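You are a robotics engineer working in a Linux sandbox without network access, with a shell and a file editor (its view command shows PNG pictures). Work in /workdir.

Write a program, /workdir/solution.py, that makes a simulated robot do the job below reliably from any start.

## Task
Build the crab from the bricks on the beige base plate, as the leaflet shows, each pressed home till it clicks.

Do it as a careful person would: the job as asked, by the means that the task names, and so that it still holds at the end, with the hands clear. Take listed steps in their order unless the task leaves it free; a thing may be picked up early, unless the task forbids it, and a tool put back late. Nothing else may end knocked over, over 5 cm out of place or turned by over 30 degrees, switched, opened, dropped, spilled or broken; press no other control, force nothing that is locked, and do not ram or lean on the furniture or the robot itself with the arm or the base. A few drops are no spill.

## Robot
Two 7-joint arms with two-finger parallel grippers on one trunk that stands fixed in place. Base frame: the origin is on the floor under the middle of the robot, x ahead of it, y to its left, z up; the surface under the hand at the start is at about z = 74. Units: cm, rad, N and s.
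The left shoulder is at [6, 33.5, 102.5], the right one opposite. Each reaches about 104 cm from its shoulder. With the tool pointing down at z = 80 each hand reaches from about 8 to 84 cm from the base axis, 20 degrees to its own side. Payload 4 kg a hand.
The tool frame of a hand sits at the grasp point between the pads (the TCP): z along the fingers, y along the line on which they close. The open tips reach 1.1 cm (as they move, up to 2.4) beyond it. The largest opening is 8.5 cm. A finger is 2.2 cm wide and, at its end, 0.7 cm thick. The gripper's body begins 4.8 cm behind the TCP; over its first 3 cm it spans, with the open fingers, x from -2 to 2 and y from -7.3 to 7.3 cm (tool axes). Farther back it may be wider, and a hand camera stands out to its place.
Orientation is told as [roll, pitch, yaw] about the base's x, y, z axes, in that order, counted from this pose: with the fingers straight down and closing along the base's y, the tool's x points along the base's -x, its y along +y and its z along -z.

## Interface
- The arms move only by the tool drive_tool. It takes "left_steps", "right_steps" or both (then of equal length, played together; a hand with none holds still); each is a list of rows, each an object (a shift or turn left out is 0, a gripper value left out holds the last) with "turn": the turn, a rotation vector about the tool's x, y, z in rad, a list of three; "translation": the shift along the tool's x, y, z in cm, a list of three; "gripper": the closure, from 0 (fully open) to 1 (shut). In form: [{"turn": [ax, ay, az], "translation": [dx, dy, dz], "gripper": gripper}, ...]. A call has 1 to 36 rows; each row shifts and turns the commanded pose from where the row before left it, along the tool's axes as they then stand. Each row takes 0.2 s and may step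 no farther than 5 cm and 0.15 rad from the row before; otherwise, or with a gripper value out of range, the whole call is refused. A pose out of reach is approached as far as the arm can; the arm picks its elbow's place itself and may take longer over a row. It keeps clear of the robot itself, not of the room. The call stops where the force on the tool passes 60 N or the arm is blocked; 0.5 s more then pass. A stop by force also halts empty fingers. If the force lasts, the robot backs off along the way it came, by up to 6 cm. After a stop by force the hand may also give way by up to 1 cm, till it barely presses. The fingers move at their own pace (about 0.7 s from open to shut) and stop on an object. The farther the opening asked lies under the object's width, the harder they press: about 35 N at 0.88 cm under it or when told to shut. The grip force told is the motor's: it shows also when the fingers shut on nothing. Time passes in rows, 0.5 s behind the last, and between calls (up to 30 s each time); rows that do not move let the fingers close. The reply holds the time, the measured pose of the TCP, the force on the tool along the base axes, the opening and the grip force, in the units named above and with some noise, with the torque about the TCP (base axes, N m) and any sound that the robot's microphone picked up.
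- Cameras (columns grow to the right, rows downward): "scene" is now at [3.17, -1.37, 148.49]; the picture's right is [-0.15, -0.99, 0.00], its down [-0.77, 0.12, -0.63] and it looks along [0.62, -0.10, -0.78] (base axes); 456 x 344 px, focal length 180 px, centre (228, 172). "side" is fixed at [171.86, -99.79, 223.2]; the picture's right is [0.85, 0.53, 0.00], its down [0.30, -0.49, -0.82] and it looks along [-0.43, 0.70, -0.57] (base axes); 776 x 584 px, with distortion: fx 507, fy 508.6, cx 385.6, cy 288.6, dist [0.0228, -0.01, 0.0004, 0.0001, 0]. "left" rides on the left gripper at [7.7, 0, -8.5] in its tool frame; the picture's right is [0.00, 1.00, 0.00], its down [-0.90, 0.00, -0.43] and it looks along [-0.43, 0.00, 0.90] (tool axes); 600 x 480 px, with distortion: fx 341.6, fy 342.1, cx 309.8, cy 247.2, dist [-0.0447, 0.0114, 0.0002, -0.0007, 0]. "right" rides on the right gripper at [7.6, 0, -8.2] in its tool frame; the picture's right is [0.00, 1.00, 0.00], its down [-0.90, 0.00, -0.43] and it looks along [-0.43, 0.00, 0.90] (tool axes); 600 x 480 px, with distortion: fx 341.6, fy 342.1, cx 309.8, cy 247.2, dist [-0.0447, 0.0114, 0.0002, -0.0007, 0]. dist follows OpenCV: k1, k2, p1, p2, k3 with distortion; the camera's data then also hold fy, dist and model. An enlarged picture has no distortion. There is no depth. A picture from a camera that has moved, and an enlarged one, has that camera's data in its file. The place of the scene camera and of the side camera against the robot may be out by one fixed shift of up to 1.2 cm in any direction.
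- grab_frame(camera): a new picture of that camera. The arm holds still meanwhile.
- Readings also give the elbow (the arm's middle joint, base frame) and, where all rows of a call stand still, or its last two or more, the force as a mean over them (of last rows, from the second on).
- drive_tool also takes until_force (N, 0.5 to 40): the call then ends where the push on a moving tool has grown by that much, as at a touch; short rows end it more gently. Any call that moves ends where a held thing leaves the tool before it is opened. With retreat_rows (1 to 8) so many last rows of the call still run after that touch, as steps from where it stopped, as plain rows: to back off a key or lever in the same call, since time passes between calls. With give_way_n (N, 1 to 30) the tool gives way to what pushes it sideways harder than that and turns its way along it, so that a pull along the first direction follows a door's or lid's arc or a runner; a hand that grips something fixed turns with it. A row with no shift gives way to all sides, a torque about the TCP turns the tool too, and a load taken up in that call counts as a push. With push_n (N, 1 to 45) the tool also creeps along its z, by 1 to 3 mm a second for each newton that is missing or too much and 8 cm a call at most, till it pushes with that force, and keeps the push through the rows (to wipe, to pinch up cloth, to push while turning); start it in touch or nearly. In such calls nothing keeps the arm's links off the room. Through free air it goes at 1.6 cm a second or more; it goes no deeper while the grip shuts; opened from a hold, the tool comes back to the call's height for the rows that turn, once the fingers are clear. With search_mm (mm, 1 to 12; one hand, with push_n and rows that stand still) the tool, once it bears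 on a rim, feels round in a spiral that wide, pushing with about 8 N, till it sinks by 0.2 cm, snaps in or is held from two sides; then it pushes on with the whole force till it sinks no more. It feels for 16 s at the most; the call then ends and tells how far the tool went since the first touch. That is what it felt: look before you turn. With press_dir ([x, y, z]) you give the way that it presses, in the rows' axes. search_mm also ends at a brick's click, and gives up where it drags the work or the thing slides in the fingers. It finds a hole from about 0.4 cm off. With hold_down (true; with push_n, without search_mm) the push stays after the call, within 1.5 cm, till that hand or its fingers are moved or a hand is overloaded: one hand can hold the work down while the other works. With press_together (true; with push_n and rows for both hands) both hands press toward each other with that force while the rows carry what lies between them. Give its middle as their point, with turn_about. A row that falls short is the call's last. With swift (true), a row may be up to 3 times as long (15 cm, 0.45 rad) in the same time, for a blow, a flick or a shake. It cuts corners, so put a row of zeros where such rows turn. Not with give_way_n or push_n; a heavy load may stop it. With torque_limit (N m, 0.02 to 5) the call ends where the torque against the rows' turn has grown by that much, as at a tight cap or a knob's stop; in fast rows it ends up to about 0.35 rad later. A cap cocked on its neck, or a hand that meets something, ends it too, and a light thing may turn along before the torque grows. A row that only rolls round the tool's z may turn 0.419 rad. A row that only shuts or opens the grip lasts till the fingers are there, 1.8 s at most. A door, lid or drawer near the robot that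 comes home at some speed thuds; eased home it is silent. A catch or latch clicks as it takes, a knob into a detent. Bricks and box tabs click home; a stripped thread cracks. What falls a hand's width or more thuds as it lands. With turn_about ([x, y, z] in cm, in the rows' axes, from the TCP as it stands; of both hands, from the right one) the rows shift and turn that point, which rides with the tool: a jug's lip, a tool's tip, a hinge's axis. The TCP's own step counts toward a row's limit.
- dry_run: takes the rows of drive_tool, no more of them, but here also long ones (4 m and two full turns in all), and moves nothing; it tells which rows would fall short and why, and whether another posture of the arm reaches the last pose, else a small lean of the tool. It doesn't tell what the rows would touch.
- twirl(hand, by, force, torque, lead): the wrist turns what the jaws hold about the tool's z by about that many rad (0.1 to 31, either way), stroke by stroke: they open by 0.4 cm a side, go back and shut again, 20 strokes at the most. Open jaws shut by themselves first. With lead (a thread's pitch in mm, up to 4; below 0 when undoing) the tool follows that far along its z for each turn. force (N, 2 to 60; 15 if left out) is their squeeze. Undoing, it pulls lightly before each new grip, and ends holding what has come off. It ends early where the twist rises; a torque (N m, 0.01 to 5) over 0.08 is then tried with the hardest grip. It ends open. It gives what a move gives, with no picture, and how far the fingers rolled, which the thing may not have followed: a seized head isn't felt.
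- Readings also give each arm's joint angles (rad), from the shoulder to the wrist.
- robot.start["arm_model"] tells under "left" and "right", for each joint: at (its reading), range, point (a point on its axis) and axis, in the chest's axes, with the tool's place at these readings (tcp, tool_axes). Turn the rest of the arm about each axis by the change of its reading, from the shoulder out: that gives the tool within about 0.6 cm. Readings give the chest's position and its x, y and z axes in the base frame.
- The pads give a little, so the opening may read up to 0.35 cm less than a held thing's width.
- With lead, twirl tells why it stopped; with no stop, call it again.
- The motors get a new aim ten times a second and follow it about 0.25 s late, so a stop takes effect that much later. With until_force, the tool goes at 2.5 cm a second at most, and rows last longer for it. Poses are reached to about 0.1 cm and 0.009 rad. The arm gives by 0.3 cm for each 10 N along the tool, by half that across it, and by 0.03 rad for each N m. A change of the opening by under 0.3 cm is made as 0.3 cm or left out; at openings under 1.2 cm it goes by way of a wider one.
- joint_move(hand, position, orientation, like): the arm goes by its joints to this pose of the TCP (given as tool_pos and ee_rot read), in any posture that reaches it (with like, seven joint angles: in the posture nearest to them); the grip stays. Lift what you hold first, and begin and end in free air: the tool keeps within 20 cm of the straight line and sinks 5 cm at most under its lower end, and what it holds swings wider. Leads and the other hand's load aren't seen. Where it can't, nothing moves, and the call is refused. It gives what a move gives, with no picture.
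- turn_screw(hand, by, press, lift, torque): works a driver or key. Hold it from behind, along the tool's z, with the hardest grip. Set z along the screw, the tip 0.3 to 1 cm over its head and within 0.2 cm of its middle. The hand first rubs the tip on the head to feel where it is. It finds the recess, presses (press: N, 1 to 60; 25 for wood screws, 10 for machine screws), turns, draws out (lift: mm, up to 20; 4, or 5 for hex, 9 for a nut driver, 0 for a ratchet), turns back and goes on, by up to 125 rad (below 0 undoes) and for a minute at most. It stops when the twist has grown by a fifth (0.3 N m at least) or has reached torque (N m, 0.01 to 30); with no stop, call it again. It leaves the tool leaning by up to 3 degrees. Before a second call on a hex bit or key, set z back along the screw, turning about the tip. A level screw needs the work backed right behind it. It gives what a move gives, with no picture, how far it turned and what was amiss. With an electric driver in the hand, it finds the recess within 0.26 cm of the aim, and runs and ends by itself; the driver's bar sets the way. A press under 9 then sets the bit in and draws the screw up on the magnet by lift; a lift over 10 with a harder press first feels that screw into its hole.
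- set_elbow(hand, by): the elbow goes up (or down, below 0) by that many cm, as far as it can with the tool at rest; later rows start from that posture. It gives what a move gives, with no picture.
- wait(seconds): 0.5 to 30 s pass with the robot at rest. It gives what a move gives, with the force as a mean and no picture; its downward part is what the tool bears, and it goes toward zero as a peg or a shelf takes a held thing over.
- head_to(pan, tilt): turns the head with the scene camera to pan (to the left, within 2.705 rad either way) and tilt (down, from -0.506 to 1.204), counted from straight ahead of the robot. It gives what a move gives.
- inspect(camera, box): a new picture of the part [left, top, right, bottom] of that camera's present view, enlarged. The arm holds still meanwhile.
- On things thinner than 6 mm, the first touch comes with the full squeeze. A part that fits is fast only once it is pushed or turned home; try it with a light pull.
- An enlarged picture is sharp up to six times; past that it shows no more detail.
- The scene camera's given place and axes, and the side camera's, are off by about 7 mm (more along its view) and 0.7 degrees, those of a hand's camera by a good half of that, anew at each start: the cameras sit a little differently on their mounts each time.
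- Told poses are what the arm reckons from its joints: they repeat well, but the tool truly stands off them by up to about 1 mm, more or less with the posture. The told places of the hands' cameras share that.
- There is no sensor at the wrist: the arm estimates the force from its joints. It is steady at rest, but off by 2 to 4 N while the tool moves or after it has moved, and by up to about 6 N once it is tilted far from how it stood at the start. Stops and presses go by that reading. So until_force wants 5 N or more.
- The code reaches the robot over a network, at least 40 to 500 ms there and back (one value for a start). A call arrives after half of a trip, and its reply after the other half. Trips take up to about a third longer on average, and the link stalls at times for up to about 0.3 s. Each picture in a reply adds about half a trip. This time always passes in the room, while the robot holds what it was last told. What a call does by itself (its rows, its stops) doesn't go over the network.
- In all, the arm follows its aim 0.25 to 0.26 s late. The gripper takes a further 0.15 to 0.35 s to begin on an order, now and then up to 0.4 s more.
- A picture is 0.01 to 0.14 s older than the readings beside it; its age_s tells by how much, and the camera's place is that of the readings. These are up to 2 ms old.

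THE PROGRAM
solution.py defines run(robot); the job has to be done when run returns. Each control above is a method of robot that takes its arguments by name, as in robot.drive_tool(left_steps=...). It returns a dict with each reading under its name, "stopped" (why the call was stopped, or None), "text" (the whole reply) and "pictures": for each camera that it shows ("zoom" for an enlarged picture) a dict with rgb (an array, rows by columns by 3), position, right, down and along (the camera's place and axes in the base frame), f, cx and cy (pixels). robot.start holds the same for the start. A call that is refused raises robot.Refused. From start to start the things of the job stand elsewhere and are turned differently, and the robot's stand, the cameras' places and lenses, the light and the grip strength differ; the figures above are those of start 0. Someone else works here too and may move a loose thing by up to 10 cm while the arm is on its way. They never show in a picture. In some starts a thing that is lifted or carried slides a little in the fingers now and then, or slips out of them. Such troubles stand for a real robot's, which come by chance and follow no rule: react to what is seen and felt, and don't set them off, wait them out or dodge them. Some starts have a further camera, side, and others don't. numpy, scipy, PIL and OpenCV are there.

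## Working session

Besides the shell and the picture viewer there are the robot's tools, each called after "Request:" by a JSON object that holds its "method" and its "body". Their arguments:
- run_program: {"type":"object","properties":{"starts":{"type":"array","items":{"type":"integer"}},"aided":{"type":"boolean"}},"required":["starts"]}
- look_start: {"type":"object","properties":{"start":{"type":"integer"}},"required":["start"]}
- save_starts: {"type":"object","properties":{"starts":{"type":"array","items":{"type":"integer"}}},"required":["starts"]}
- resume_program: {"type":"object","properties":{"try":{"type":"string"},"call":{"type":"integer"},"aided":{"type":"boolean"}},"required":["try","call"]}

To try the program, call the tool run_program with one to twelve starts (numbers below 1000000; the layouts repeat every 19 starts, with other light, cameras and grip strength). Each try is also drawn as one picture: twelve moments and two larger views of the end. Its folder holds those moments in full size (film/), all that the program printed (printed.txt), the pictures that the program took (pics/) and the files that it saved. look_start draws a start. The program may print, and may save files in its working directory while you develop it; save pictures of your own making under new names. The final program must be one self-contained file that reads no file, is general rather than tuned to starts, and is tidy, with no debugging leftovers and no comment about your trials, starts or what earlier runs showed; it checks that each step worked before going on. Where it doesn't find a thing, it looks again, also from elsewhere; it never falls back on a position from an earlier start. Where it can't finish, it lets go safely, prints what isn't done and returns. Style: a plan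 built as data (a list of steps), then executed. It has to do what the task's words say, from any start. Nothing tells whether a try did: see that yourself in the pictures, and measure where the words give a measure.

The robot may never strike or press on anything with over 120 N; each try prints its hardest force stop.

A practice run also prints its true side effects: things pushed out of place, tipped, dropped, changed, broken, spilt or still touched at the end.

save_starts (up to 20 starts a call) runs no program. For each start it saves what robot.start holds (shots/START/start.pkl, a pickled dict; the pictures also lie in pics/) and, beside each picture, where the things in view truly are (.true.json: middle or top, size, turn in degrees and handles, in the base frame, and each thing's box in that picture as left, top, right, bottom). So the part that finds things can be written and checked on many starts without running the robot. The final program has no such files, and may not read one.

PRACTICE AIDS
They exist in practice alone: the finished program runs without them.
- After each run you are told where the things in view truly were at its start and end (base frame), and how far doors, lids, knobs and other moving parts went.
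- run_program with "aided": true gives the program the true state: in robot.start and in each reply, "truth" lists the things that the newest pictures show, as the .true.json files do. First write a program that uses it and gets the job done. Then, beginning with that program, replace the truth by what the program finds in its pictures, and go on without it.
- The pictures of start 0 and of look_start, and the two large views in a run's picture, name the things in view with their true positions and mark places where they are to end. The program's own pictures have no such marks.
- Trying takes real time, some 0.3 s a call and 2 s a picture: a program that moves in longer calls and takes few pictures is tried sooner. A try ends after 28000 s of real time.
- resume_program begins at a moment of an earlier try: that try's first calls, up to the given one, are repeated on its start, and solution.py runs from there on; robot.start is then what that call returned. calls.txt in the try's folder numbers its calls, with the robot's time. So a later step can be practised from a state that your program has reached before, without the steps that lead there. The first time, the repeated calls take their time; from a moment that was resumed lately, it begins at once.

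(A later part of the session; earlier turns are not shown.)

```bash
cd /workdir; dev/S 413 480 runs/033_start213 | grep -v "fit \|^> stand" | sed 's/stops so far: .//' | cut -c1-110 | awk '!/w 6.0 |w 5.9/' ; dev/S 414 436 runs/033_start211 | grep -v "fit \|^> stand" | cut -c1-150
```

```text
.414 816 r 5 [67.61 -11.56 81.27] [.002 -.002 -2.019] F [-.9 -1.6 1.3] w 6.35 24.7 touch
< touch_down (67.54 -11.57 80.98 y63.9 t.1)
> find_studs step10[14] (67.54 -11.57 80.98 y63.9 t.1) #414 923s
.415 822 r 24 [67.5 -11.69 81.26] [.002 -.002 -2.028] F [-1.6 -1.8 6.7] w 6.35 24.7
< find_studs True
.417 824 r 4 [67.49 -11.69 81.25] [.005 -.002 -2.028] F [-.2 -1.2 13.6] w 6.35 25.1
.418 825 r 4 [67.5 -11.7 81.21] [.005 .0 -2.028] F [-.2 -1.7 21.1] w 6.35 24.5
.419 827 r 4 [67.49 -11.73 80.75] [.002 .0 -2.028] F [3.9 -.6 23.1] w 6.35 24.4
.420 828 r 2 [67.52 -11.62 80.83] [.007 -.004 -2.028] F [-1.0 -.9 -1.1] w 6.35 25.2
.421 831 r 3 [67.49 -11.66 83.43] [.007 -.002 -2.028] F [.4 1.0 .6] w 7.25 .0
.422 832 r 4 [67.45 -11.69 85.91] [.007 -.002 -2.028] F [1.1 -.2 .0] w 7.25 .0
< stand_back [-.089 .004 -.005 .002 .016 -.004]
> press step10[14] [-.4 0. 2.34] #423 960s
.424 835 r 3 [67.41 -11.74 84.6] [.005 .004 -2.033] F [-.9 -.5 .1] w .0 18.8
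.425 837 r 6 [67.49 -11.81 83.24] [.005 .002 -2.033] F [-1.5 .0 1.7] w .0 19.1 touch
.426 839 r 4 [67.48 -11.8 83.22] [.009 .002 -2.033] F [.0 1.1 8.5] w .0 15.1
.427 840 r 4 [67.46 -11.81 83.22] [.012 .005 -2.033] F [1.8 .8 16.4] w .0 15.2
.428 842 r 4 [67.47 -11.8 83.21] [.009 .0 -2.033] F [2.5 1.0 25.2] w .0 14.8
.429 843 r 4 [67.47 -11.81 83.21] [.007 .002 -2.033] F [3.4 1.2 33.7] w .0 15.3
.430 845 r 4 [67.47 -11.82 83.2] [.003 .005 -2.035] F [3.2 .2 41.4] w .0 15.4
.431 847 r 4 [67.58 -11.83 83.22] [.007 -.004 -2.035] F [-1.3 -1.2 2.3] w .0 18.9 the arm was blocked; the com
.432 848 r 4 [67.54 -11.84 83.21] [.009 .005 -2.035] F [1.9 -.4 9.2] w .0 18.4 
.433 850 r 4 [67.54 -11.84 83.2] [.009 .004 -2.035] F [2.0 -.8 17.6] w .0 18.7 
.434 851 r 4 [67.55 -11.83 83.18] [.005 -.004 -2.037] F [2.5 .0 25.7] w .0 19.0 
.435 852 r 2 [67.52 -11.81 83.24] [.002 -.002 -2.03] F [.0 -1.0 2.9] w .0 19.0 
.436 853 r 2 [67.44 -11.82 85.6] [.0 -.002 -2.03] F [-.8 .6 -.3] w .0 18.9 
< stand_back [-.089 .007 .034 .001 .03 .002]
> press step10[14] [-.4 1.58 2.34] #438 996s
.439 858 r 4 [65.91 -11.05 84.43] [.0 .0 -2.03] F [.2 -.1 .9] w .0 19.2 
.440 860 r 6 [66.05 -11.17 83.22] [.0 .0 -2.03] F [-1.1 -.7 2.3] w .0 19.4 touch 
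.441 862 r 4 [66.03 -11.18 83.2] [.0 .005 -2.032] F [.5 -.7 10.1] w .0 19.0 
.442 863 r 4 [65.98 -11.19 83.19] [.002 .007 -2.032] F [1.8 .6 18.1] w .0 15.1 
.443 864 r 4 [65.98 -11.17 83.18] [.004 -.002 -2.031] F [1.7 -.8 26.3] w .0 15.4 
.444 866 r 4 [65.98 -11.17 83.17] [.002 -.004 -2.031] F [2.6 .2 32.6] w .0 14.9 
.445 867 r 4 [65.99 -11.18 83.17] [-.002 .002 -2.032] F [3.0 -.6 41.3] w .0 15.0 
.446 869 r 4 [66.01 -11.2 83.21] [.004 .004 -2.032] F [-1.7 -1.4 3.2] w .0 19.5 the arm was blocked; the com 
.447 871 r 4 [66.01 -11.19 83.19] [.005 .0 -2.032] F [-.1 -.8 10.5] w .0 19.1 
.448 872 r 4 [66.0 -11.19 83.18] [.005 .0 -2.032] F [.9 .4 18.6] w .0 19.2 
.449 874 r 4 [66.01 -11.19 83.17] [.003 -.002 -2.032] F [.7 -.3 27.5] w .0 19.4 
.450 875 r 2 [66.06 -11.17 83.24] [-.004 -.003 -2.033] F [-.2 -.7 3.0] w .0 19.0 
.451 876 r 2 [66.11 -11.12 85.66] [-.004 -.002 -2.031] F [-.1 -.9 -.5] w .0 18.5 
< stand_back [-.097 -.009 -.025 -.004 .019 .003]
> press step10[14] [-.4 -1.58 2.34] #453 1029s
.454 881 r 4 [68.84 -12.44 84.45] [-.002 .0 -2.032] F [-1.2 -.6 1.1] w .0 18.7 
.455 883 r 6 [68.77 -12.46 83.22] [-.002 -.002 -2.032] F [-1.0 -.8 1.6] w .0 18.4 touch 
.456 884 r 4 [68.76 -12.46 83.21] [.005 .007 -2.032] F [1.3 .2 9.2] w .0 18.0 
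.457 886 r 4 [68.78 -12.45 83.2] [-.003 -.005 -2.033] F [2.4 .7 17.4] w .0 15.3 
.458 887 r 4 [68.76 -12.45 83.2] [.003 .0 -2.033] F [1.9 .1 26.1] w .0 15.1 
.459 889 r 4 [68.76 -12.46 83.19] [.0 -.002 -2.026] F [3.0 .6 32.8] w .0 14.7 
.460 890 r 4 [68.77 -12.45 83.18] [-.005 -.007 -2.026] F [3.9 .2 39.4] w .0 15.4 
.461 892 r 4 [68.86 -12.49 83.23] [.002 -.001 -2.026] F [.7 -.3 3.5] w .0 18.7 the arm was blocked; the com 
.462 894 r 4 [68.85 -12.48 83.22] [.004 -.003 -2.028] F [2.0 -.2 10.9] w .0 15.9 
.463 895 r 4 [68.85 -12.49 83.21] [.0 -.002 -2.028] F [3.3 .7 18.1] w .0 15.0 
.464 897 r 4 [68.84 -12.48 83.2] [.007 -.004 -2.028] F [4.7 .2 25.9] w .0 15.5 
.465 898 r 2 [68.73 -12.48 83.24] [-.002 -.003 -2.028] F [-.2 -.4 2.4] w .0 18.2 
.466 899 r 2 [68.76 -12.44 85.71] [-.004 -.003 -2.028] F [-.6 -.5 .9] w .0 17.7 
< stand_back [-.087 .011 .021 .006 .026 -0. ]
> press step10[14] [-.4 0. 2.34] #468 1064s
.469 903 r 4 [67.33 -11.78 84.49] [.0 -.002 -2.028] F [.0 -.5 .7] w .0 20.6 
.470 906 r 6 [67.32 -11.84 83.24] [-.002 -.002 -2.028] F [-.9 -1.9 2.4] w .0 14.9 touch 
.471 907 r 4 [67.2 -11.85 83.2] [-.002 .002 -2.028] F [1.6 -.9 9.3] w .0 20.5 
.472 908 r 4 [67.21 -11.85 83.19] [-.005 .001 -2.028] F [.1 -1.1 18.4] w .0 15.0 
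.473 910 r 4 [67.2 -11.84 83.19] [.0 -.002 -2.028] F [.6 -1.5 26.5] w .0 15.2 
.474 911 r 4 [67.2 -11.84 83.18] [.0 .0 -2.028] F [2.2 -1.1 34.1] w .0 15.8 
.475 913 r 4 [67.21 -11.83 83.17] [-.002 -.007 -2.03] F [.8 -1.1 41.3] w .0 14.4 
.476 915 r 4 [67.33 -11.85 83.23] [-.002 -.005 -2.03] F [-1.1 -1.5 2.9] w .0 20.4 the arm was blocked; the com
.477 916 r 1 [67.34 -11.85 83.23] [-.002 -.005 -2.03] F [-1.1 -1.9 2.9] w .0 20.2 
.478 917 r 2 [67.29 -11.83 85.66] [-.002 -.003 -2.03] F [.2 .0 .7] w .0 20.0 
< stand_back [-.064 .006 -.074 .003 .003 .003]
== state 480 built 15
> take step10[15] #480 1089s
> pick left red 2x4 sloped(64.61 29.33 74.01 y-25.4 t.0) grip(64.38 29.43 76.44 y-25.4 t.0)w6.36 #480 1089s
.415 777 r 4 [64.95 -11.69 81.35] [-.001 -.005 -2.037] F [.7 1.1 .6] w 6.36 21.3 touch stops so far: 1 the hardest at 60 N
< touch_down (64.91 -11.66 81.11 y63.2 t.2)
> find_studs step10[14] (64.91 -11.66 81.11 y63.2 t.2) #415 904s
.416 782 r 24 [64.88 -11.83 81.34] [.0 -.005 -2.035] F [-1.7 -1.2 5.4] w 6.36 21.2 stops so far: 1 the hardest at 60 N
< find_studs True
.418 784 r 4 [64.88 -11.82 81.32] [.0 -.007 -2.035] F [-.9 -1.4 14.4] w 6.36 22.1 stops so far: 1 the hardest at 60 N
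.419 786 r 4 [64.86 -11.85 81.17] [.002 -.011 -2.037] F [1.1 -.9 20.8] w 6.36 21.8 stops so far: 1 the hardest at 60 N
.420 787 r 4 [64.85 -11.86 80.69] [-.004 -.004 -2.037] F [4.4 -.6 21.9] w 6.36 21.8 stops so far: 1 the hardest at 60 N
.421 788 r 2 [64.8 -11.87 80.73] [-.002 -.009 -2.039] F [.7 -.1 1.6] w 6.36 21.9 stops so far: 1 the hardest at 60 N
.422 790 r 3 [64.86 -11.81 83.33] [-.002 -.009 -2.037] F [-2.2 1.9 .5] w 7.29 .0 stops so far: 1 the hardest at 60 N
.423 791 r 4 [64.89 -11.83 85.73] [-.002 -.009 -2.037] F [.5 .6 1.0] w 7.29 .0 stops so far: 1 the hardest at 60 N
< stand_back [-.084 .015 -.016 .007 .012 .002]
> press step10[14] [-.4 0. 2.34] #424 930s
.425 794 r 3 [64.68 -11.89 84.58] [-.003 -.002 -2.037] F [-2.5 .1 .3] w .0 16.1 stops so far: 1 the hardest at 60 N
.426 796 r 6 [64.63 -11.83 83.23] [-.005 -.003 -2.037] F [-.5 .0 2.8] w .0 16.8 touch stops so far: 1 the hardest at 60 N
.427 797 r 4 [64.62 -11.82 83.22] [.002 -.005 -2.037] F [-.1 .4 10.8] w .0 16.9 stops so far: 1 the hardest at 60 N
.428 798 r 4 [64.62 -11.84 83.18] [-.005 -.003 -2.037] F [1.6 .9 19.5] w .0 16.7 stops so far: 1 the hardest at 60 N
.429 800 r 4 [64.64 -11.85 83.15] [-.005 -.005 -2.039] F [2.9 .6 28.0] w .0 16.8 stops so far: 1 the hardest at 60 N
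.430 801 r 4 [64.65 -11.84 83.14] [-.007 -.007 -2.038] F [2.8 .4 35.3] w .0 16.4 stops so far: 1 the hardest at 60 N
.431 802 r 4 [64.63 -11.85 83.14] [-.001 -.002 -2.038] F [4.0 .8 44.3] w .0 16.8 stops so far: 1 the hardest at 60 N
.432 804 r 4 [64.76 -11.83 83.17] [-.01 -.007 -2.04] F [-1.6 -1.1 3.4] w .0 17.0 the arm was blocked; the com heard: click stops so far: 2 the hardest
.433 805 r 1 [64.76 -11.82 83.17] [-.009 -.007 -2.042] F [1.1 -1.1 2.3] w .0 16.4 stops so far: 2 the hardest at 60 N
.434 806 r 2 [64.6 -11.77 85.59] [-.005 .0 -2.04] F [-1.8 -1.1 .5] w .0 16.3 stops so far: 2 the hardest at 60 N
.435 808 r 4 [64.61 -11.75 88.1] [-.002 -.005 -2.04] F [-.4 .2 1.2] w 6.05 .0 stops so far: 2 the hardest at 60 N
< stand_back [-.013 .01 -.1 .004 -.018 -.001]
== state 436 built 15
> take step10[15] #436 953s
> pick left red 2x4 sloped(64.45 25.11 74.00 y6.2 t.1) grip(64.20 25.08 76.44 y6.2 t.1)w6.36 #436 953s
```

```bash
cd /workdir && ls && wc -l src/*
```

```text
dev
pics
runs
shots
solution.py
src
start0
  204 src/1_model.py
  461 src/2_vision.py
  172 src/3_hand.py
  158 src/4_scene.py
  128 src/5_grips.py
  692 src/6_job.py
 1815 total
```

```bash
cd /workdir && cat src/6_job*
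```

```text
# ------------------------------------------------------------------ the job

ATTEMPTS = 12         # at one step, before the job is given up
# How a brick feels for its studs: how far to each side, in how many lines, how much turned, and where it stops.
SWEEPS = [(0.28, 7, 0, 0), (0.38, 9, 0.012, 0), (0.38, 9, -0.012, 0.7)]
# From where a hand surveys the table: ahead, to its own side, height, lean, and how far the place may vary.
STANDS = [(54, 34, 32, 0.0, 0.3), (56, 20, 24, 0.0, 1), (72, 28, 24, 0.2, -1), (70, 8, 24, 0.3, 1)]


class Setback(Exception):
    """Something went otherwise than planned; the step starts again from a fresh look."""


class Stuck(Exception):
    """The job cannot be finished."""


class Job:
    def __init__(self, robot):
        self.hands = [Hand(robot, 'right'), Hand(robot, 'left')]
        self.builder, self.scene = self.hands[0], Scene()
        self.hand_over = None
        self.holder = self.held = None      # the hand with a brick, and that brick in the tool's axes
        self.held_width = 0.0               # the opening at which it was gripped
        self.strays = []                    # bricks that do not stand on the table, each where it was last known
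        self.setbacks = 0                   # so far in the present step
        self.random = np.random.default_rng(0)

    def choose(self, options):
        """Of (cost, choice) pairs the cheapest; after setbacks other good ones get their chance too."""
        doubt = 0.15 * min(max(self.setbacks - 1, 0), 4)
        return min(options, key=lambda option: option[0] + doubt * self.random.normal(), default=(np.inf, None))

    # -------------------------------------------------- getting about

    def travel(self, hand, goal, width=None):
        """Takes a hand to the goal, over everything on the way, with the other hand out of it."""
        for other in self.hands:
            if other is not hand:
                self.park(other)
        self.pass_over(hand, goal, width)

    def pass_over(self, hand, goal, width=None):
        start = hand.aim
        path = self.carrying_path(goal) if hand is self.holder else self.empty_path(hand, goal)
        arrived = hand.move(*path, goal, width=width, pace=4.5, rest=1)
        self.check_hold(came_from=start)
        if not arrived or not hand.stands_at(goal):
            hand.settle()
            raise Setback('the %s hand did not get where it was sent' % hand.name)

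    def ceiling(self, hand, A, B):
        """The height that the fingers and their load keep above between two tool poses."""
        margin = 7.5 + 8 * max(np.linalg.norm(T[:2, 2]) for T in (A, B))
        return max(self.scene.top_along(A, B, margin), hand.table + 2) + 1

    def empty_path(self, hand, goal):
        """Open fingers leave and come along their own axis, unless they lie nearly level."""
        height = self.ceiling(hand, hand.aim, goal) + 2.3
        return [at_height(T, height) if T[2, 2] > -0.7 else backed(T, (T[2, 3] - height) / T[2, 2])
                for T in (hand.aim, goal) if T[2, 3] < height - 0.05]

    def carrying_path(self, goal):
        """A brick is carried no higher than it must be, so that it would not fall far."""
        hand = self.holder
        poses = [hand.aim, *hand.line(hand.aim, goal, 4.0)]
        corners = apply(self.held.pose, self.held.kind.shape.corners)
        below = 0.1 - min((corners @ T[2, :3]).min() for T in poses)
        needs = [self.ceiling(hand, A, B) + below for A, B in zip(poses[:1] + poses, poses[1:] + poses[-1:])]
        heights = np.minimum(np.maximum.accumulate(needs), np.maximum.accumulate(needs[::-1])[::-1])
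        return [at_height(T, height) for T, height in zip(poses, heights)]

    def check_hold(self, came_from=None):
        """Notes a brick that has left the fingers; it lies some way back, as the hand takes time to stop."""
        hand = self.holder
        if hand and hand.width < self.held_width - 0.3:
            hand.move(0)
            self.held_width = hand.width
        if hand and hand.width < 1.0:
            back = np.zeros(3) if came_from is None else (came_from - hand.tool)[:3, 3]
            back *= 6 / max(np.linalg.norm(back), 12)
            self.strays.append(Thing(self.held.kind, shifted(hand.tool @ self.held.pose, back)))
            self.holder = self.held = None
            raise Setback('the %s slipped out of the fingers' % self.strays[-1].kind.name)

    def park(self, hand):
        if not hand.parked:
            winding = np.clip(hand.winding(hand.aim), 0.3, 5.4)
            self.pass_over(hand, hand.facing_out(50, 36 * hand.side, hand.table + 20, winding=winding))
            hand.parked = True

    def look(self, hand):
        view = hand.look()
        held = [Thing(self.held.kind, view.tool @ self.held.pose)] if hand is self.holder else []
        return view, self.scene.update(view, hand.table, held)

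    def look_from(self, hand, T):
        """Looks from a tool pose, drawn toward the shoulder if it is out of reach."""
        T = shifted(T, hand.outward(T[:3, 3]) * min(hand.slack(T) - 1, 0))
        self.travel(hand, T, width=None if hand is self.holder else MAX_WIDTH)
        return self.look(hand)

    def look_round(self, hand, place, height, offset):
        """Views of a place from three sides."""
        windings = sorted((0.5, 2.6, 4.7), reverse=bool(hand.winding(hand.aim) > 2.6))
        poses = [hand.facing_out(*place[:2], hand.table + height, winding=winding) for winding in windings]
        return [self.look_from(hand, shifted(T, -offset * T[:3, 0]))[0] for T in poses]

    def survey(self, stands=STANDS):
        """Each hand looks over its half of the table; after a setback, from other places."""
        shift = self.random.uniform(-8, 8) if self.setbacks else 0
        return [self.look_from(hand, hand.facing_out(x, (y + sway * shift) * hand.side, hand.table + z, lean))[0]
                for hand in sorted(self.hands, key=lambda hand: hand.parked) for x, y, z, lean, sway in stands]

    # -------------------------------------------------- getting ready

    def get_ready(self):
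        self.survey(STANDS if self.setbacks else STANDS[1:2])
        if self.scene.work is None:
            raise Setback('the base plate is not to be seen')
        self.builder = min(self.hands, key=lambda hand: np.linalg.norm(hand.shoulder - self.scene.work[:3, 3]))
        for hand in sorted(self.hands, key=lambda hand: hand.parked):
            if not hand.calibrated:
                self.tune(hand)
        self.scene.bricks = []
        self.survey()

    def tune(self, hand):
        """Feels the table's height, and finds how the hand's camera sits from views all round one place."""
        own = [brick.pose[:3, 3] for brick in self.scene.bricks if brick.pose[1, 3] * hand.side > 0]
        by_bricks = own and hand is not self.builder and self.setbacks < 2
        place = np.median(own, axis=0) if by_bricks else self.scene.work[:3, 3]
        place = place - hand.outward(place) * max(np.linalg.norm((place - hand.shoulder)[:2]) - 63, 0)
        room = self.scene.free_room(self.scene.things())
        spots = map_spots(room >= min(3.5, room.max()))
        spot = spots[np.linalg.norm(spots - (place - 5 * hand.outward(place))[:2], axis=1).argmin()]
        self.travel(hand, hand.facing_out(*spot, TABLE_HEIGHT + 5.5), width=1.0)
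        if not hand.feel(hand.tool, 5) or abs(hand.tool[2, 3] - tip_length(hand.width) - TABLE_HEIGHT) > 0.8:
            raise Setback('the table was not to be felt')
        hand.table = hand.tool[2, 3] - tip_length(hand.width)
        views = self.look_round(hand, place, 16 + 5 * (self.setbacks % 2), 4)
        for _ in range(2):
            correction = calibrate(views, [self.scene.update(view, hand.table) for view in views], hand.table)
            if correction is None:
                raise Setback('the %s camera showed too little to steer by' % hand.name)
            for view in views:
                view.correct(correction)
        hand.correction, hand.calibrated = correction, True

    # -------------------------------------------------- the plate

    def look_at_work(self):
        """Finds the work anew, from higher up and all over the table if need be."""
        hand, last = self.builder, self.scene.work
        for height, winding in ((14, np.clip(hand.winding(hand.aim), 0.3, 5.4)), (22, 0.4)):
            T = hand.facing_out(*last[:2, 3], hand.table + height, winding=winding)
            if any(thing.kind is PLATE for thing in self.look_from(hand, shifted(T, -3 * T[:3, 0]))[1]):
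                return
            self.scene.work_lost = True
        self.survey()
        if self.scene.work_lost:
            raise Setback('the base plate is not to be seen')

    def plate_slack(self, work):
        """How much reach the builder has to spare for the steps to come, with the work at this pose."""
        tools = [work @ seat_of(step) @ hold_pose(step.kind, 0)[0] for step in PLAN if step not in self.scene.built]
        return min(self.builder.slack(backed(tool, 5)) for tool in tools)

    def lay_out(self):
        """Brings the plate well within the builder's reach and settles on a place for handing bricks over."""
        for _ in range(4):
            work, goal = self.scene.work, self.plate_goal()
            sweep = [Thing(PLATE, shifted(work, t * (goal - work)[:3, 3])) for t in np.linspace(0, 1, 5)]
            self.hand_over = self.hand_over_place(sweep[-1])
            if apart(goal, work) < 1:
                return
            while in_way := [brick for brick in self.scene.bricks
                             if min(gap(footprint(brick) + 0.5 * UP, plate) for plate in sweep) < 0.8]:
                self.set_aside(in_way[0], sweep)
            self.drag_plate(goal)
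        if self.plate_slack(self.scene.work) < 0:
            raise Setback('the base plate is out of reach')

    def plate_goal(self):
        work, room = self.scene.work, self.scene.free_room([])
        if self.plate_slack(work) > 1.5 and look_up(room, footprint(Thing(PLATE, work), -1)).min() > 0:
            return work
        options = []
        for shift in itertools.product(np.arange(-20.0, 13), np.arange(-12.0, 13), [0]):
            plate = Thing(PLATE, shifted(work, shift))
            if look_up(room, apply(plate.pose, PLATE.shape.corners)).min() > 1:
                nearness = [max(0, 3 - gap(footprint(brick) + 0.5 * UP, plate))
                            for brick in self.scene.bricks if apart(brick.pose, plate.pose) < 20]
                strain = max(0, 4 - self.plate_slack(plate.pose))
                options.append((np.linalg.norm(shift) + sum(nearness) + 8 * strain, plate.pose))
        return self.choose(options)[1] if options else work

    def hand_over_place(self, plate):
        """A stretch of table beside the plate that both hands reach, as a thing to keep free."""
        room = self.scene.free_room([plate])
        spots = map_spots(room > 0)
        farthest = np.max([np.linalg.norm(spots - hand.shoulder[:2], axis=1) for hand in self.hands], axis=0)
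        merit = np.minimum(look_up(room, spots), 6) - np.maximum(farthest - 66, 0) - 0.01 * farthest
        return Thing(HAND_OVER, flat(*spots[merit.argmax()], self.builder.table, 0))

    def drag_plate(self, goal):
        """Draws the work along the table with the fingertips pressed on it; set apart, they keep it from turning."""
        hand, options = self.builder, []
        self.look_at_work()
        way = (goal - self.scene.work)[:3, 3] * (1, 1, 0)
        places = [(self.scene.work @ pose((x * PITCH, y * PITCH, 0)), PLATE, width)
                  for x in (-2, 0, 2) for y in range(-3, 4) for width in (3 * PITCH - 0.7, 0)]
        places += [(T, kind, 0) for kind, T in self.scene.work_things()[1:] if not kind.hold]
        for (T, kind, width), spin in itertools.product(places, np.arange(4) * np.pi / 2):
            grip = leaned(hand, Grip(T @ upright(0, 0, kind.shape.size[2] + tip_length(width), spin), T, width))
            if grip and hand.reaches(shifted(grip.tool, way)):
                room = self.scene.clearance(apply(shifted(grip.tool, 0.8 * UP), hand_points(width)), hand.table)
                lean, skew = abs(grip.tool[2, :2])
                cost = 0.3 * apart(T, self.scene.work) + 0.05 * hand.winding(grip.tool) + 5 * lean + 20 * skew
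                if room > 0.3:
                    options.append((cost - 0.5 * width, grip))
        if not options:
            raise Stuck('the work offers no place to draw it by')
        tool, _, width = self.choose(options)[1]
        self.travel(hand, shifted(tool, 1.2 * UP), width=width)
        if hand.feel(tool, 1):
            hand.move(shifted(hand.aim, way), pace=0.5, push_n=9)
        hand.move(shifted(hand.aim, 3 * UP), rest=1)
        hand.aim = hand.tool
        self.look_at_work()

    # -------------------------------------------------- fetching bricks

    def room_for(self, hand, grip, brick=None):
        return self.scene.clearance(apply(grip.tool, hand_points(grip.width + FINGER_PLAY)), hand.table, brick)

    def building_grip(self, step, brick):
        """An upright grip with which the builder can take the brick straight to its seat, or None."""
        hand, options = self.builder, []
        for spin, T in itertools.product((0, np.pi), likenesses(brick)):
            hold, width = hold_pose(step.kind, spin)
            grip, seated = Grip(T @ hold, T, width), self.scene.work @ seat_of(step) @ hold
            if hand.reaches(seated) and hand.reaches(backed(grip.tool, LOOK_BACK)):
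                room = self.room_for(hand, grip, brick)
                if room > 0.1:
                    off_plate = apart(seated @ hand.mount, self.scene.work)
                    turning = abs(hand.winding(seated) - hand.winding(grip.tool))
                    options.append((0.2 * off_plate + 0.2 * turning - 3 * min(room, 0.8), grip))
        return self.choose(options)[1]

    def fetching_grip(self, bricks):
        """The hand, the brick and the grip with which one of these bricks is lifted most safely."""
        options = []
        for hand, brick in itertools.product(self.hands, bricks):
            kind, (x, y, _) = brick.kind, brick.kind.shape.size
            slides = (0, -0.3) if kind.hold else (0, -0.3, 0.3)
            holds = [(spin, slide * x) for spin in (0, np.pi) for slide in slides]
            if not kind.hold and y < x < 3.3:
                holds += [(np.pi / 2, 0), (-np.pi / 2, 0)]
            poses = likenesses(brick) if kind.period < np.pi else [brick.pose]
            for T, (spin, slide) in itertools.product(poses, holds):
                hold, width = hold_pose(kind, spin, slide=slide)
                grip = leaned(hand, Grip(T @ hold, T, width))
                if grip:
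                    room, (lean, skew) = self.room_for(hand, grip, brick), abs(grip.tool[2, :2])
                    turning = abs(hand.winding(grip.tool) - hand.winding(hand.aim))
< truncated lines 268-402 >
...d_over])

    def take(self, step):
        """Ends with the step's brick in the builder's hand, by way of the table where it lies awkwardly."""
        for _ in range(5):
            if not self.scene.bricks_of(step.kind):
                self.search_for(step.kind, 1)
            bricks = sorted(self.scene.bricks_of(step.kind), key=lambda brick: apart(brick.pose, self.hand_over.pose))
            for brick in bricks:
                if grip := self.building_grip(step, brick):
                    return self.pick(self.builder, brick, grip)
            hand, brick, grip = self.fetching_grip(bricks)
            others = [other for other in self.scene.bricks if other is not brick]
            held = Thing(brick.kind, np.linalg.inv(grip.tool) @ grip.brick)
            fingers = apply(grip.tool, hand_points(grip.width + FINGER_PLAY))
            if others and min(gap(fingers, other) for other in others) < 0:
                self.set_aside(min(others, key=lambda other: gap(fingers, other)), [brick])
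            elif others and self.find_spot(hand, held, grip.width, step=step) is None:
                self.set_aside(min(others, key=lambda other: apart(other.pose, self.hand_over.pose)))
            else:
                self.pick(hand, brick, grip)
                self.put_down(step=step)
        raise Setback('the %s is not yet within reach' % step.kind.name)

    # -------------------------------------------------- bricks that got away

    def search_for(self, kind, count):
        """Looks the table over for bricks; if too few stand there, an odd patch of their colour is taken for one."""
        views = self.survey()
        if len(self.scene.bricks_of(kind)) < count:
            place = self.scene.odd_place(views, kind.colour, self.builder.table)
            if place is not None:
                self.strays.append(Thing(kind, pose(place)))
            raise Setback('one %s is missing' % kind.name)

    def recover(self, step):
        """Finds a stray brick and, unless it stands on the table, sets it down there more nearly upright.

        The step's own brick on its seat is only gripped, as the plate might come up with it.
        """
        kind, last = self.strays[-1]
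        hand = min(self.hands, key=lambda hand: np.linalg.norm(hand.shoulder - last[:3, 3]))
        before = self.scene.bricks
        views = self.look_round(hand, last[:3, 3], 15, 0)
        known = [brick for brick in self.scene.bricks if any(apart(brick.pose, old.pose) < 1 for old in before)]
        brick = find_stray(views, kind, last[:3, 3], self.scene.work_things() + known, hand.table)
        if brick is None:
            self.strays.pop()
            self.scene.searched.append(last[:3, 3])
            return self.search_for(kind, sum(step.kind is kind for step in PLAN if step not in self.scene.built))
        body = apply(brick.pose, kind.shape.skin(self.random, 200)[0])
        self.scene.bricks = [other for other in self.scene.bricks if gap(body, other) > -0.3]
        if tilt_of(brick.pose) < 0.08 and brick.pose[2, 3] < hand.table + 0.4:
            self.strays.pop()
            return self.scene.bricks.append(Thing(kind, flat(*brick.pose[:2, 3], hand.table, yaw_of(brick.pose))))
        self.strays[-1] = brick
        in_place = self.grip_in_place(step, brick)
        hand, grip = (self.builder, in_place) if in_place else self.righting_grip(brick)
        self.travel(hand, backed(grip.tool, LOOK_BACK), width=min(grip.width + FINGER_PLAY + 1, MAX_WIDTH))
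        leeway = (0.3, 0.3, 0.3, 0.02, 0.02, 0.02)
        result = fit([hand.look()], alone(kind), grip.brick, leeway, 0.4, 0.03, self.scene.things())
        if result.outline > 0.45:
            grip = Grip(shifted(grip.tool, (result.pose - grip.brick)[:3, 3]), result.pose, grip.width)
        self.grasp(hand, kind, grip)
        self.strays.pop()
        if in_place:
            self.sight_held(hand.look(), known=False)
        else:
            self.put_down()

    def grip_in_place(self, step, brick):
        """The builder's grip for seating a brick that already lies on the step's seat, or None."""
        seat = self.scene.work @ seat_of(step)
        if brick.kind is not step.kind or len(self.strays) > 1 or not lies_on(brick, seat):
            return None
        T = flat(*brick.pose[:3, 3], yaw_of(nearest_likeness(brick, seat)))
        holds = [stud_hold_pose(spin) if step.by_studs else hold_pose(step.kind, spin) for spin in (0, np.pi)]
        return self.choose([(apart(T @ hold @ self.builder.mount, self.scene.work), Grip(T @ hold, T, width))
                            for hold, width in holds if self.builder.reaches(T @ hold)])[1]

    def righting_grip(self, brick):
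        options = []
        for (cost, plain), hand in itertools.product(righting_grips(brick), self.hands):
            grip = leaned(hand, plain)
            if grip:
                room = self.room_for(hand, grip)
                change = np.linalg.norm(step_between(plain.tool, grip.tool) * (1, 1, 1, 3, 3, 3))
                options.append((cost + change - 4 * min(room, 0.4) + 8 * (room < 0), (hand, grip)))
        if not options:
            raise Stuck('the %s lies where it cannot be gripped' % brick.kind.name)
        return self.choose(options)[1]

    # -------------------------------------------------- building

    def sight_held(self, view, known):
        """Measures how the brick sits in the fingers, where it may have slid since it was last seen."""
        kind, expected, work = self.held.kind, view.tool @ self.held.pose, self.scene.work_things()
        x, y, z = view.tool[:3, :3].T
        ways = np.array([np.r_[x, 0, 0, 0], np.r_[z, 0, 0, 0], np.r_[0, 0, 0, y]])
        spins = kind is not BLACK_ROUND
        leeway = np.array([0.08, 0.1, 0.06, 0.003, 0.008, 0.004 * spins]) * (0.3 if known else 1)
        result = fit([view], alone(kind), expected, leeway, 0 if known else 0.2, blockers=work)
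        leeway = (0.2, 0.15, 0.4, 0.005, 0.08, 0.005 * spins)
        slid = max((fit([view], alone(kind), shifted(expected, aside * y), leeway, 0.8, 0.15, work, ways)
                    for aside in ([0] if known else [0, -0.14, 0.14])), key=lambda trial: trial.evidence)
        if slid.evidence > result.evidence + 0.15 * abs(result.evidence) + 5:
            result = slid
        held = np.linalg.inv(view.tool) @ result.pose
        if result.outline > 0.45:
            self.held = Thing(kind, held)
        if result.outline <= 0.45 or tilt_of(FINGERS_DOWN @ held) > 0.1:
            raise Setback('the %s has slid in the fingers' % kind.name)
        return Thing(kind, result.pose)

    def sight(self, step, known=True):
        """Measures the held brick and the work in one picture; returns the tool pose that seats the brick."""
        hand, last, parts = self.builder, self.scene.work, self.scene.parts()
        view = hand.look()
        brick = self.sight_held(view, known)
        quick = known and fit([view], parts, last, level(0.3, 0.1, 0.004, 0.02), 0.5, 0.025, [brick])
        work = quick.pose if quick and quick.support > 0.55 else find_work(view, parts, hand.table, last, [brick])
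        if work is None or apart(work, last) > 1.5:
            raise Setback('the base plate is not where it was seen')
        self.scene.work = work
        return work @ seat_of(step) @ np.linalg.inv(self.held.pose)

    def lower_to_seat(self, step):
        """Brings the held brick close over its studs, a little clear of its neighbours."""
        hand = self.builder
        seat = self.scene.work @ seat_of(step)
        rise = (self.scene.top_along(seat, seat, 7) + 1.2 - seat[2, 3]) * UP
        self.travel(hand, shifted(seat @ np.linalg.inv(self.held.pose), rise))
        aside = 0.25 * self.scene.work[:3, :3] @ open_side(step, self.scene.built)
        aim = hand.aim_for(shifted(self.sight(step, known=False), aside))
        hand.move(shifted(aim, rise - 0.3 * UP), shifted(aim, (STUD_H + 0.6) * UP), pace=0.5, until_force=8)
        self.check_hold()

    def touch_down(self, step):
        """Sets the held brick on its studs; returns the tool pose that seats it."""
        hand = self.builder
        tool = self.sight(step)
        hand.feel(tool, 0.2)
        self.check_hold()
        if hand.tool[2, 3] > tool[2, 3] + STUD_H + 0.3:
            raise Setback('the %s met something over its seat' % step.kind.name)
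        return tool

    def find_studs(self, step, tool):
        """Slides the brick lightly to and fro on the stud tops; True once it has sunk in or the plate follows it."""
        hand, touch = self.builder, self.builder.tool[2, 3]
        away = open_side(step, self.scene.built)
        away = self.scene.work[:3, :3] @ (away if away.any() else (1, 0, 0))
        for reach, count, twist, stop_aside in SWEEPS:
            centre = hand.loaded(at_height(tool, touch), 0.35, sag=0.15)
            path = [nudged(centre, np.r_[aside * away + along * (-1) ** i * np.cross(away, UP), 0, 0, twist])
                    for i, aside in enumerate(np.linspace(reach, -reach, count))
                    for along in (-reach / 3, reach / 3, reach)]
            if not hand.clicked:
                hand.move(centre, *path, shifted(centre, stop_aside * away), rest=1)
            self.check_hold()
            if hand.clicked:
                return True
            sunk, miss = hand.tool[2, 3] < max(touch - 0.06, tool[2, 3] + STUD_H - 0.035), 0
            with contextlib.suppress(Setback):      # in doubt it counts as caught: lifting might lift the plate
                tool = self.sight(step)
                miss = apart(tool, hand.tool)
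            if sunk and miss < 0.18:
                return True
        return miss < 0.25

    def seat(self, step):
        hand = self.builder
        for attempt in range(3):
            hand.clicked = False
            if attempt or not lies_on(Thing(step.kind, hand.tool @ self.held.pose), self.scene.work @ seat_of(step)):
                self.lower_to_seat(step)
            if self.find_studs(step, self.touch_down(step)):
                return
        raise Setback('the %s did not find its studs' % step.kind.name)

    def stand_back(self, step):
        """Lets go of a brick on its seat, rises and looks; returns how far it stands off, in the seat's axes."""
        hand, parts = self.builder, [*self.scene.parts(), Thing(step.kind, seat_of(step))]
        start = hand.aim
        hand.move(*([hand.width + 0.9] if hand is self.holder else []), shifted(start, 2.5 * UP), pace=1.5)
        self.holder = self.held = None
        hand.move(shifted(start, 5 * UP), width=max(hand.width, 6), rest=3)
        view = hand.look()
        work = find_work(view, parts, hand.table, self.scene.work)
        if work is not None:
            self.scene.work = work
        seat = self.scene.work @ seat_of(step)
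        leeway = level(0.3, 0.3, 0.05, 0.05 * (step.kind is not BLACK_ROUND))
        result = fit([view], alone(step.kind), seat, leeway, 0.3, 0.03, self.scene.work_things())
        offset = step_between(np.eye(4), np.linalg.inv(seat) @ result.pose)
        return offset if result.outline > 0.4 else np.full(6, np.inf)

    def press(self, step, place):
        """Presses on a place of the brick with the shut fingertips."""
        hand = self.builder
        seat = self.scene.work @ seat_of(step)
        spin = np.pi * (abs(wrap(yaw_of(hand.aim @ FINGERS_DOWN) - yaw_of(seat))) > np.pi / 2)
        tool = seat @ upright(*(place + tip_length(0) * UP), spin)
        hand.move(0, shifted(tool, 1.3 * UP), rest=1)
        hand.feel(tool, 0.4)
        hand.push(54)

    def press_home(self, step):
        """Pushes the brick in as far as the grip allows, then with the fingertips till it clicks."""
        hand = self.builder
        hand.push(8 if step.by_studs else 30, travel=0.4)
        offset = self.stand_back(step)
        for place in press_places(step.kind) * 2:
            if hand.clicked or np.linalg.norm(offset[:2]) > 0.25:
                break
            self.press(step, place)
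            offset = self.stand_back(step)
        lies_home = np.linalg.norm(offset * (1, 1, 1, 3, 3, 3)) < 0.13
        if not (lies_home or hand.clicked and self.shows_built(step, offset)):
            self.strays.append(Thing(step.kind, self.scene.work @ seat_of(step)))
            raise Setback('the %s did not go home' % step.kind.name)

    def shows_built(self, step, offset):
        """Whether a brick that has clicked is on its own seat, with a second look where the first leaves doubt."""
        if np.linalg.norm(offset[:3]) < 0.4:
            return True
        self.look_at_work()
        seat, leeway = self.scene.work @ seat_of(step), level(0.1, 0.1, 0.01, 0.01)
        result = fit([self.builder.look()], alone(step.kind), seat, leeway, blockers=self.scene.work_things())
        return result.outline > 0.4

    def put_in_order(self, step):
        """Mends what an earlier setback has left: a brick in the hand, a shifted plate, stray bricks."""
        if not self.setbacks:
            self.scene.searched = []
        elif self.holder or not self.strays:
            self.look_at_work()
        if self.holder:
            self.put_down(step=step if self.held.kind is step.kind else None)
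        for _ in range(5):
            if self.strays:
                self.recover(step)
        if self.strays:
            raise Setback('the %s is not yet upright' % self.strays[-1].kind.name)

    def build(self, step):
        self.put_in_order(step)
        if not self.holder:
            self.lay_out()
            self.take(step)
            if step.by_studs:
                self.shift_grip_to_studs()
        self.seat(step)
        self.press_home(step)
        self.scene.built.append(step)

    # -------------------------------------------------- the whole job

    def persist(self, action, *arguments):
        """Does something, starting over after each setback."""
        for self.setbacks in range(ATTEMPTS):
            try:
                return action(*arguments)
            except Setback as setback:
                print('trying again, as', setback)
        raise Stuck('the same step failed %d times' % ATTEMPTS)

    def carry_out(self, plan):
        self.persist(self.get_ready)
        for step in plan:
            self.persist(self.build, step)
        self.persist(self.look_at_work)

    def wind_up(self):
        """Puts down what is held and takes both hands clear."""
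        if self.holder:
            self.put_down()
        for hand in self.hands:
            self.park(hand)


def run(robot):
    job = Job(robot)
    for stage in (lambda: job.carry_out(PLAN), lambda: job.persist(job.wind_up)):
        try:
            stage()
        except (Stuck, robot.Refused) as reason:
            print('giving up, as', reason)
    for step in PLAN:
        if step not in job.scene.built:
            print('not done: the %s of step %d' % (step.kind.name, step.number))
```

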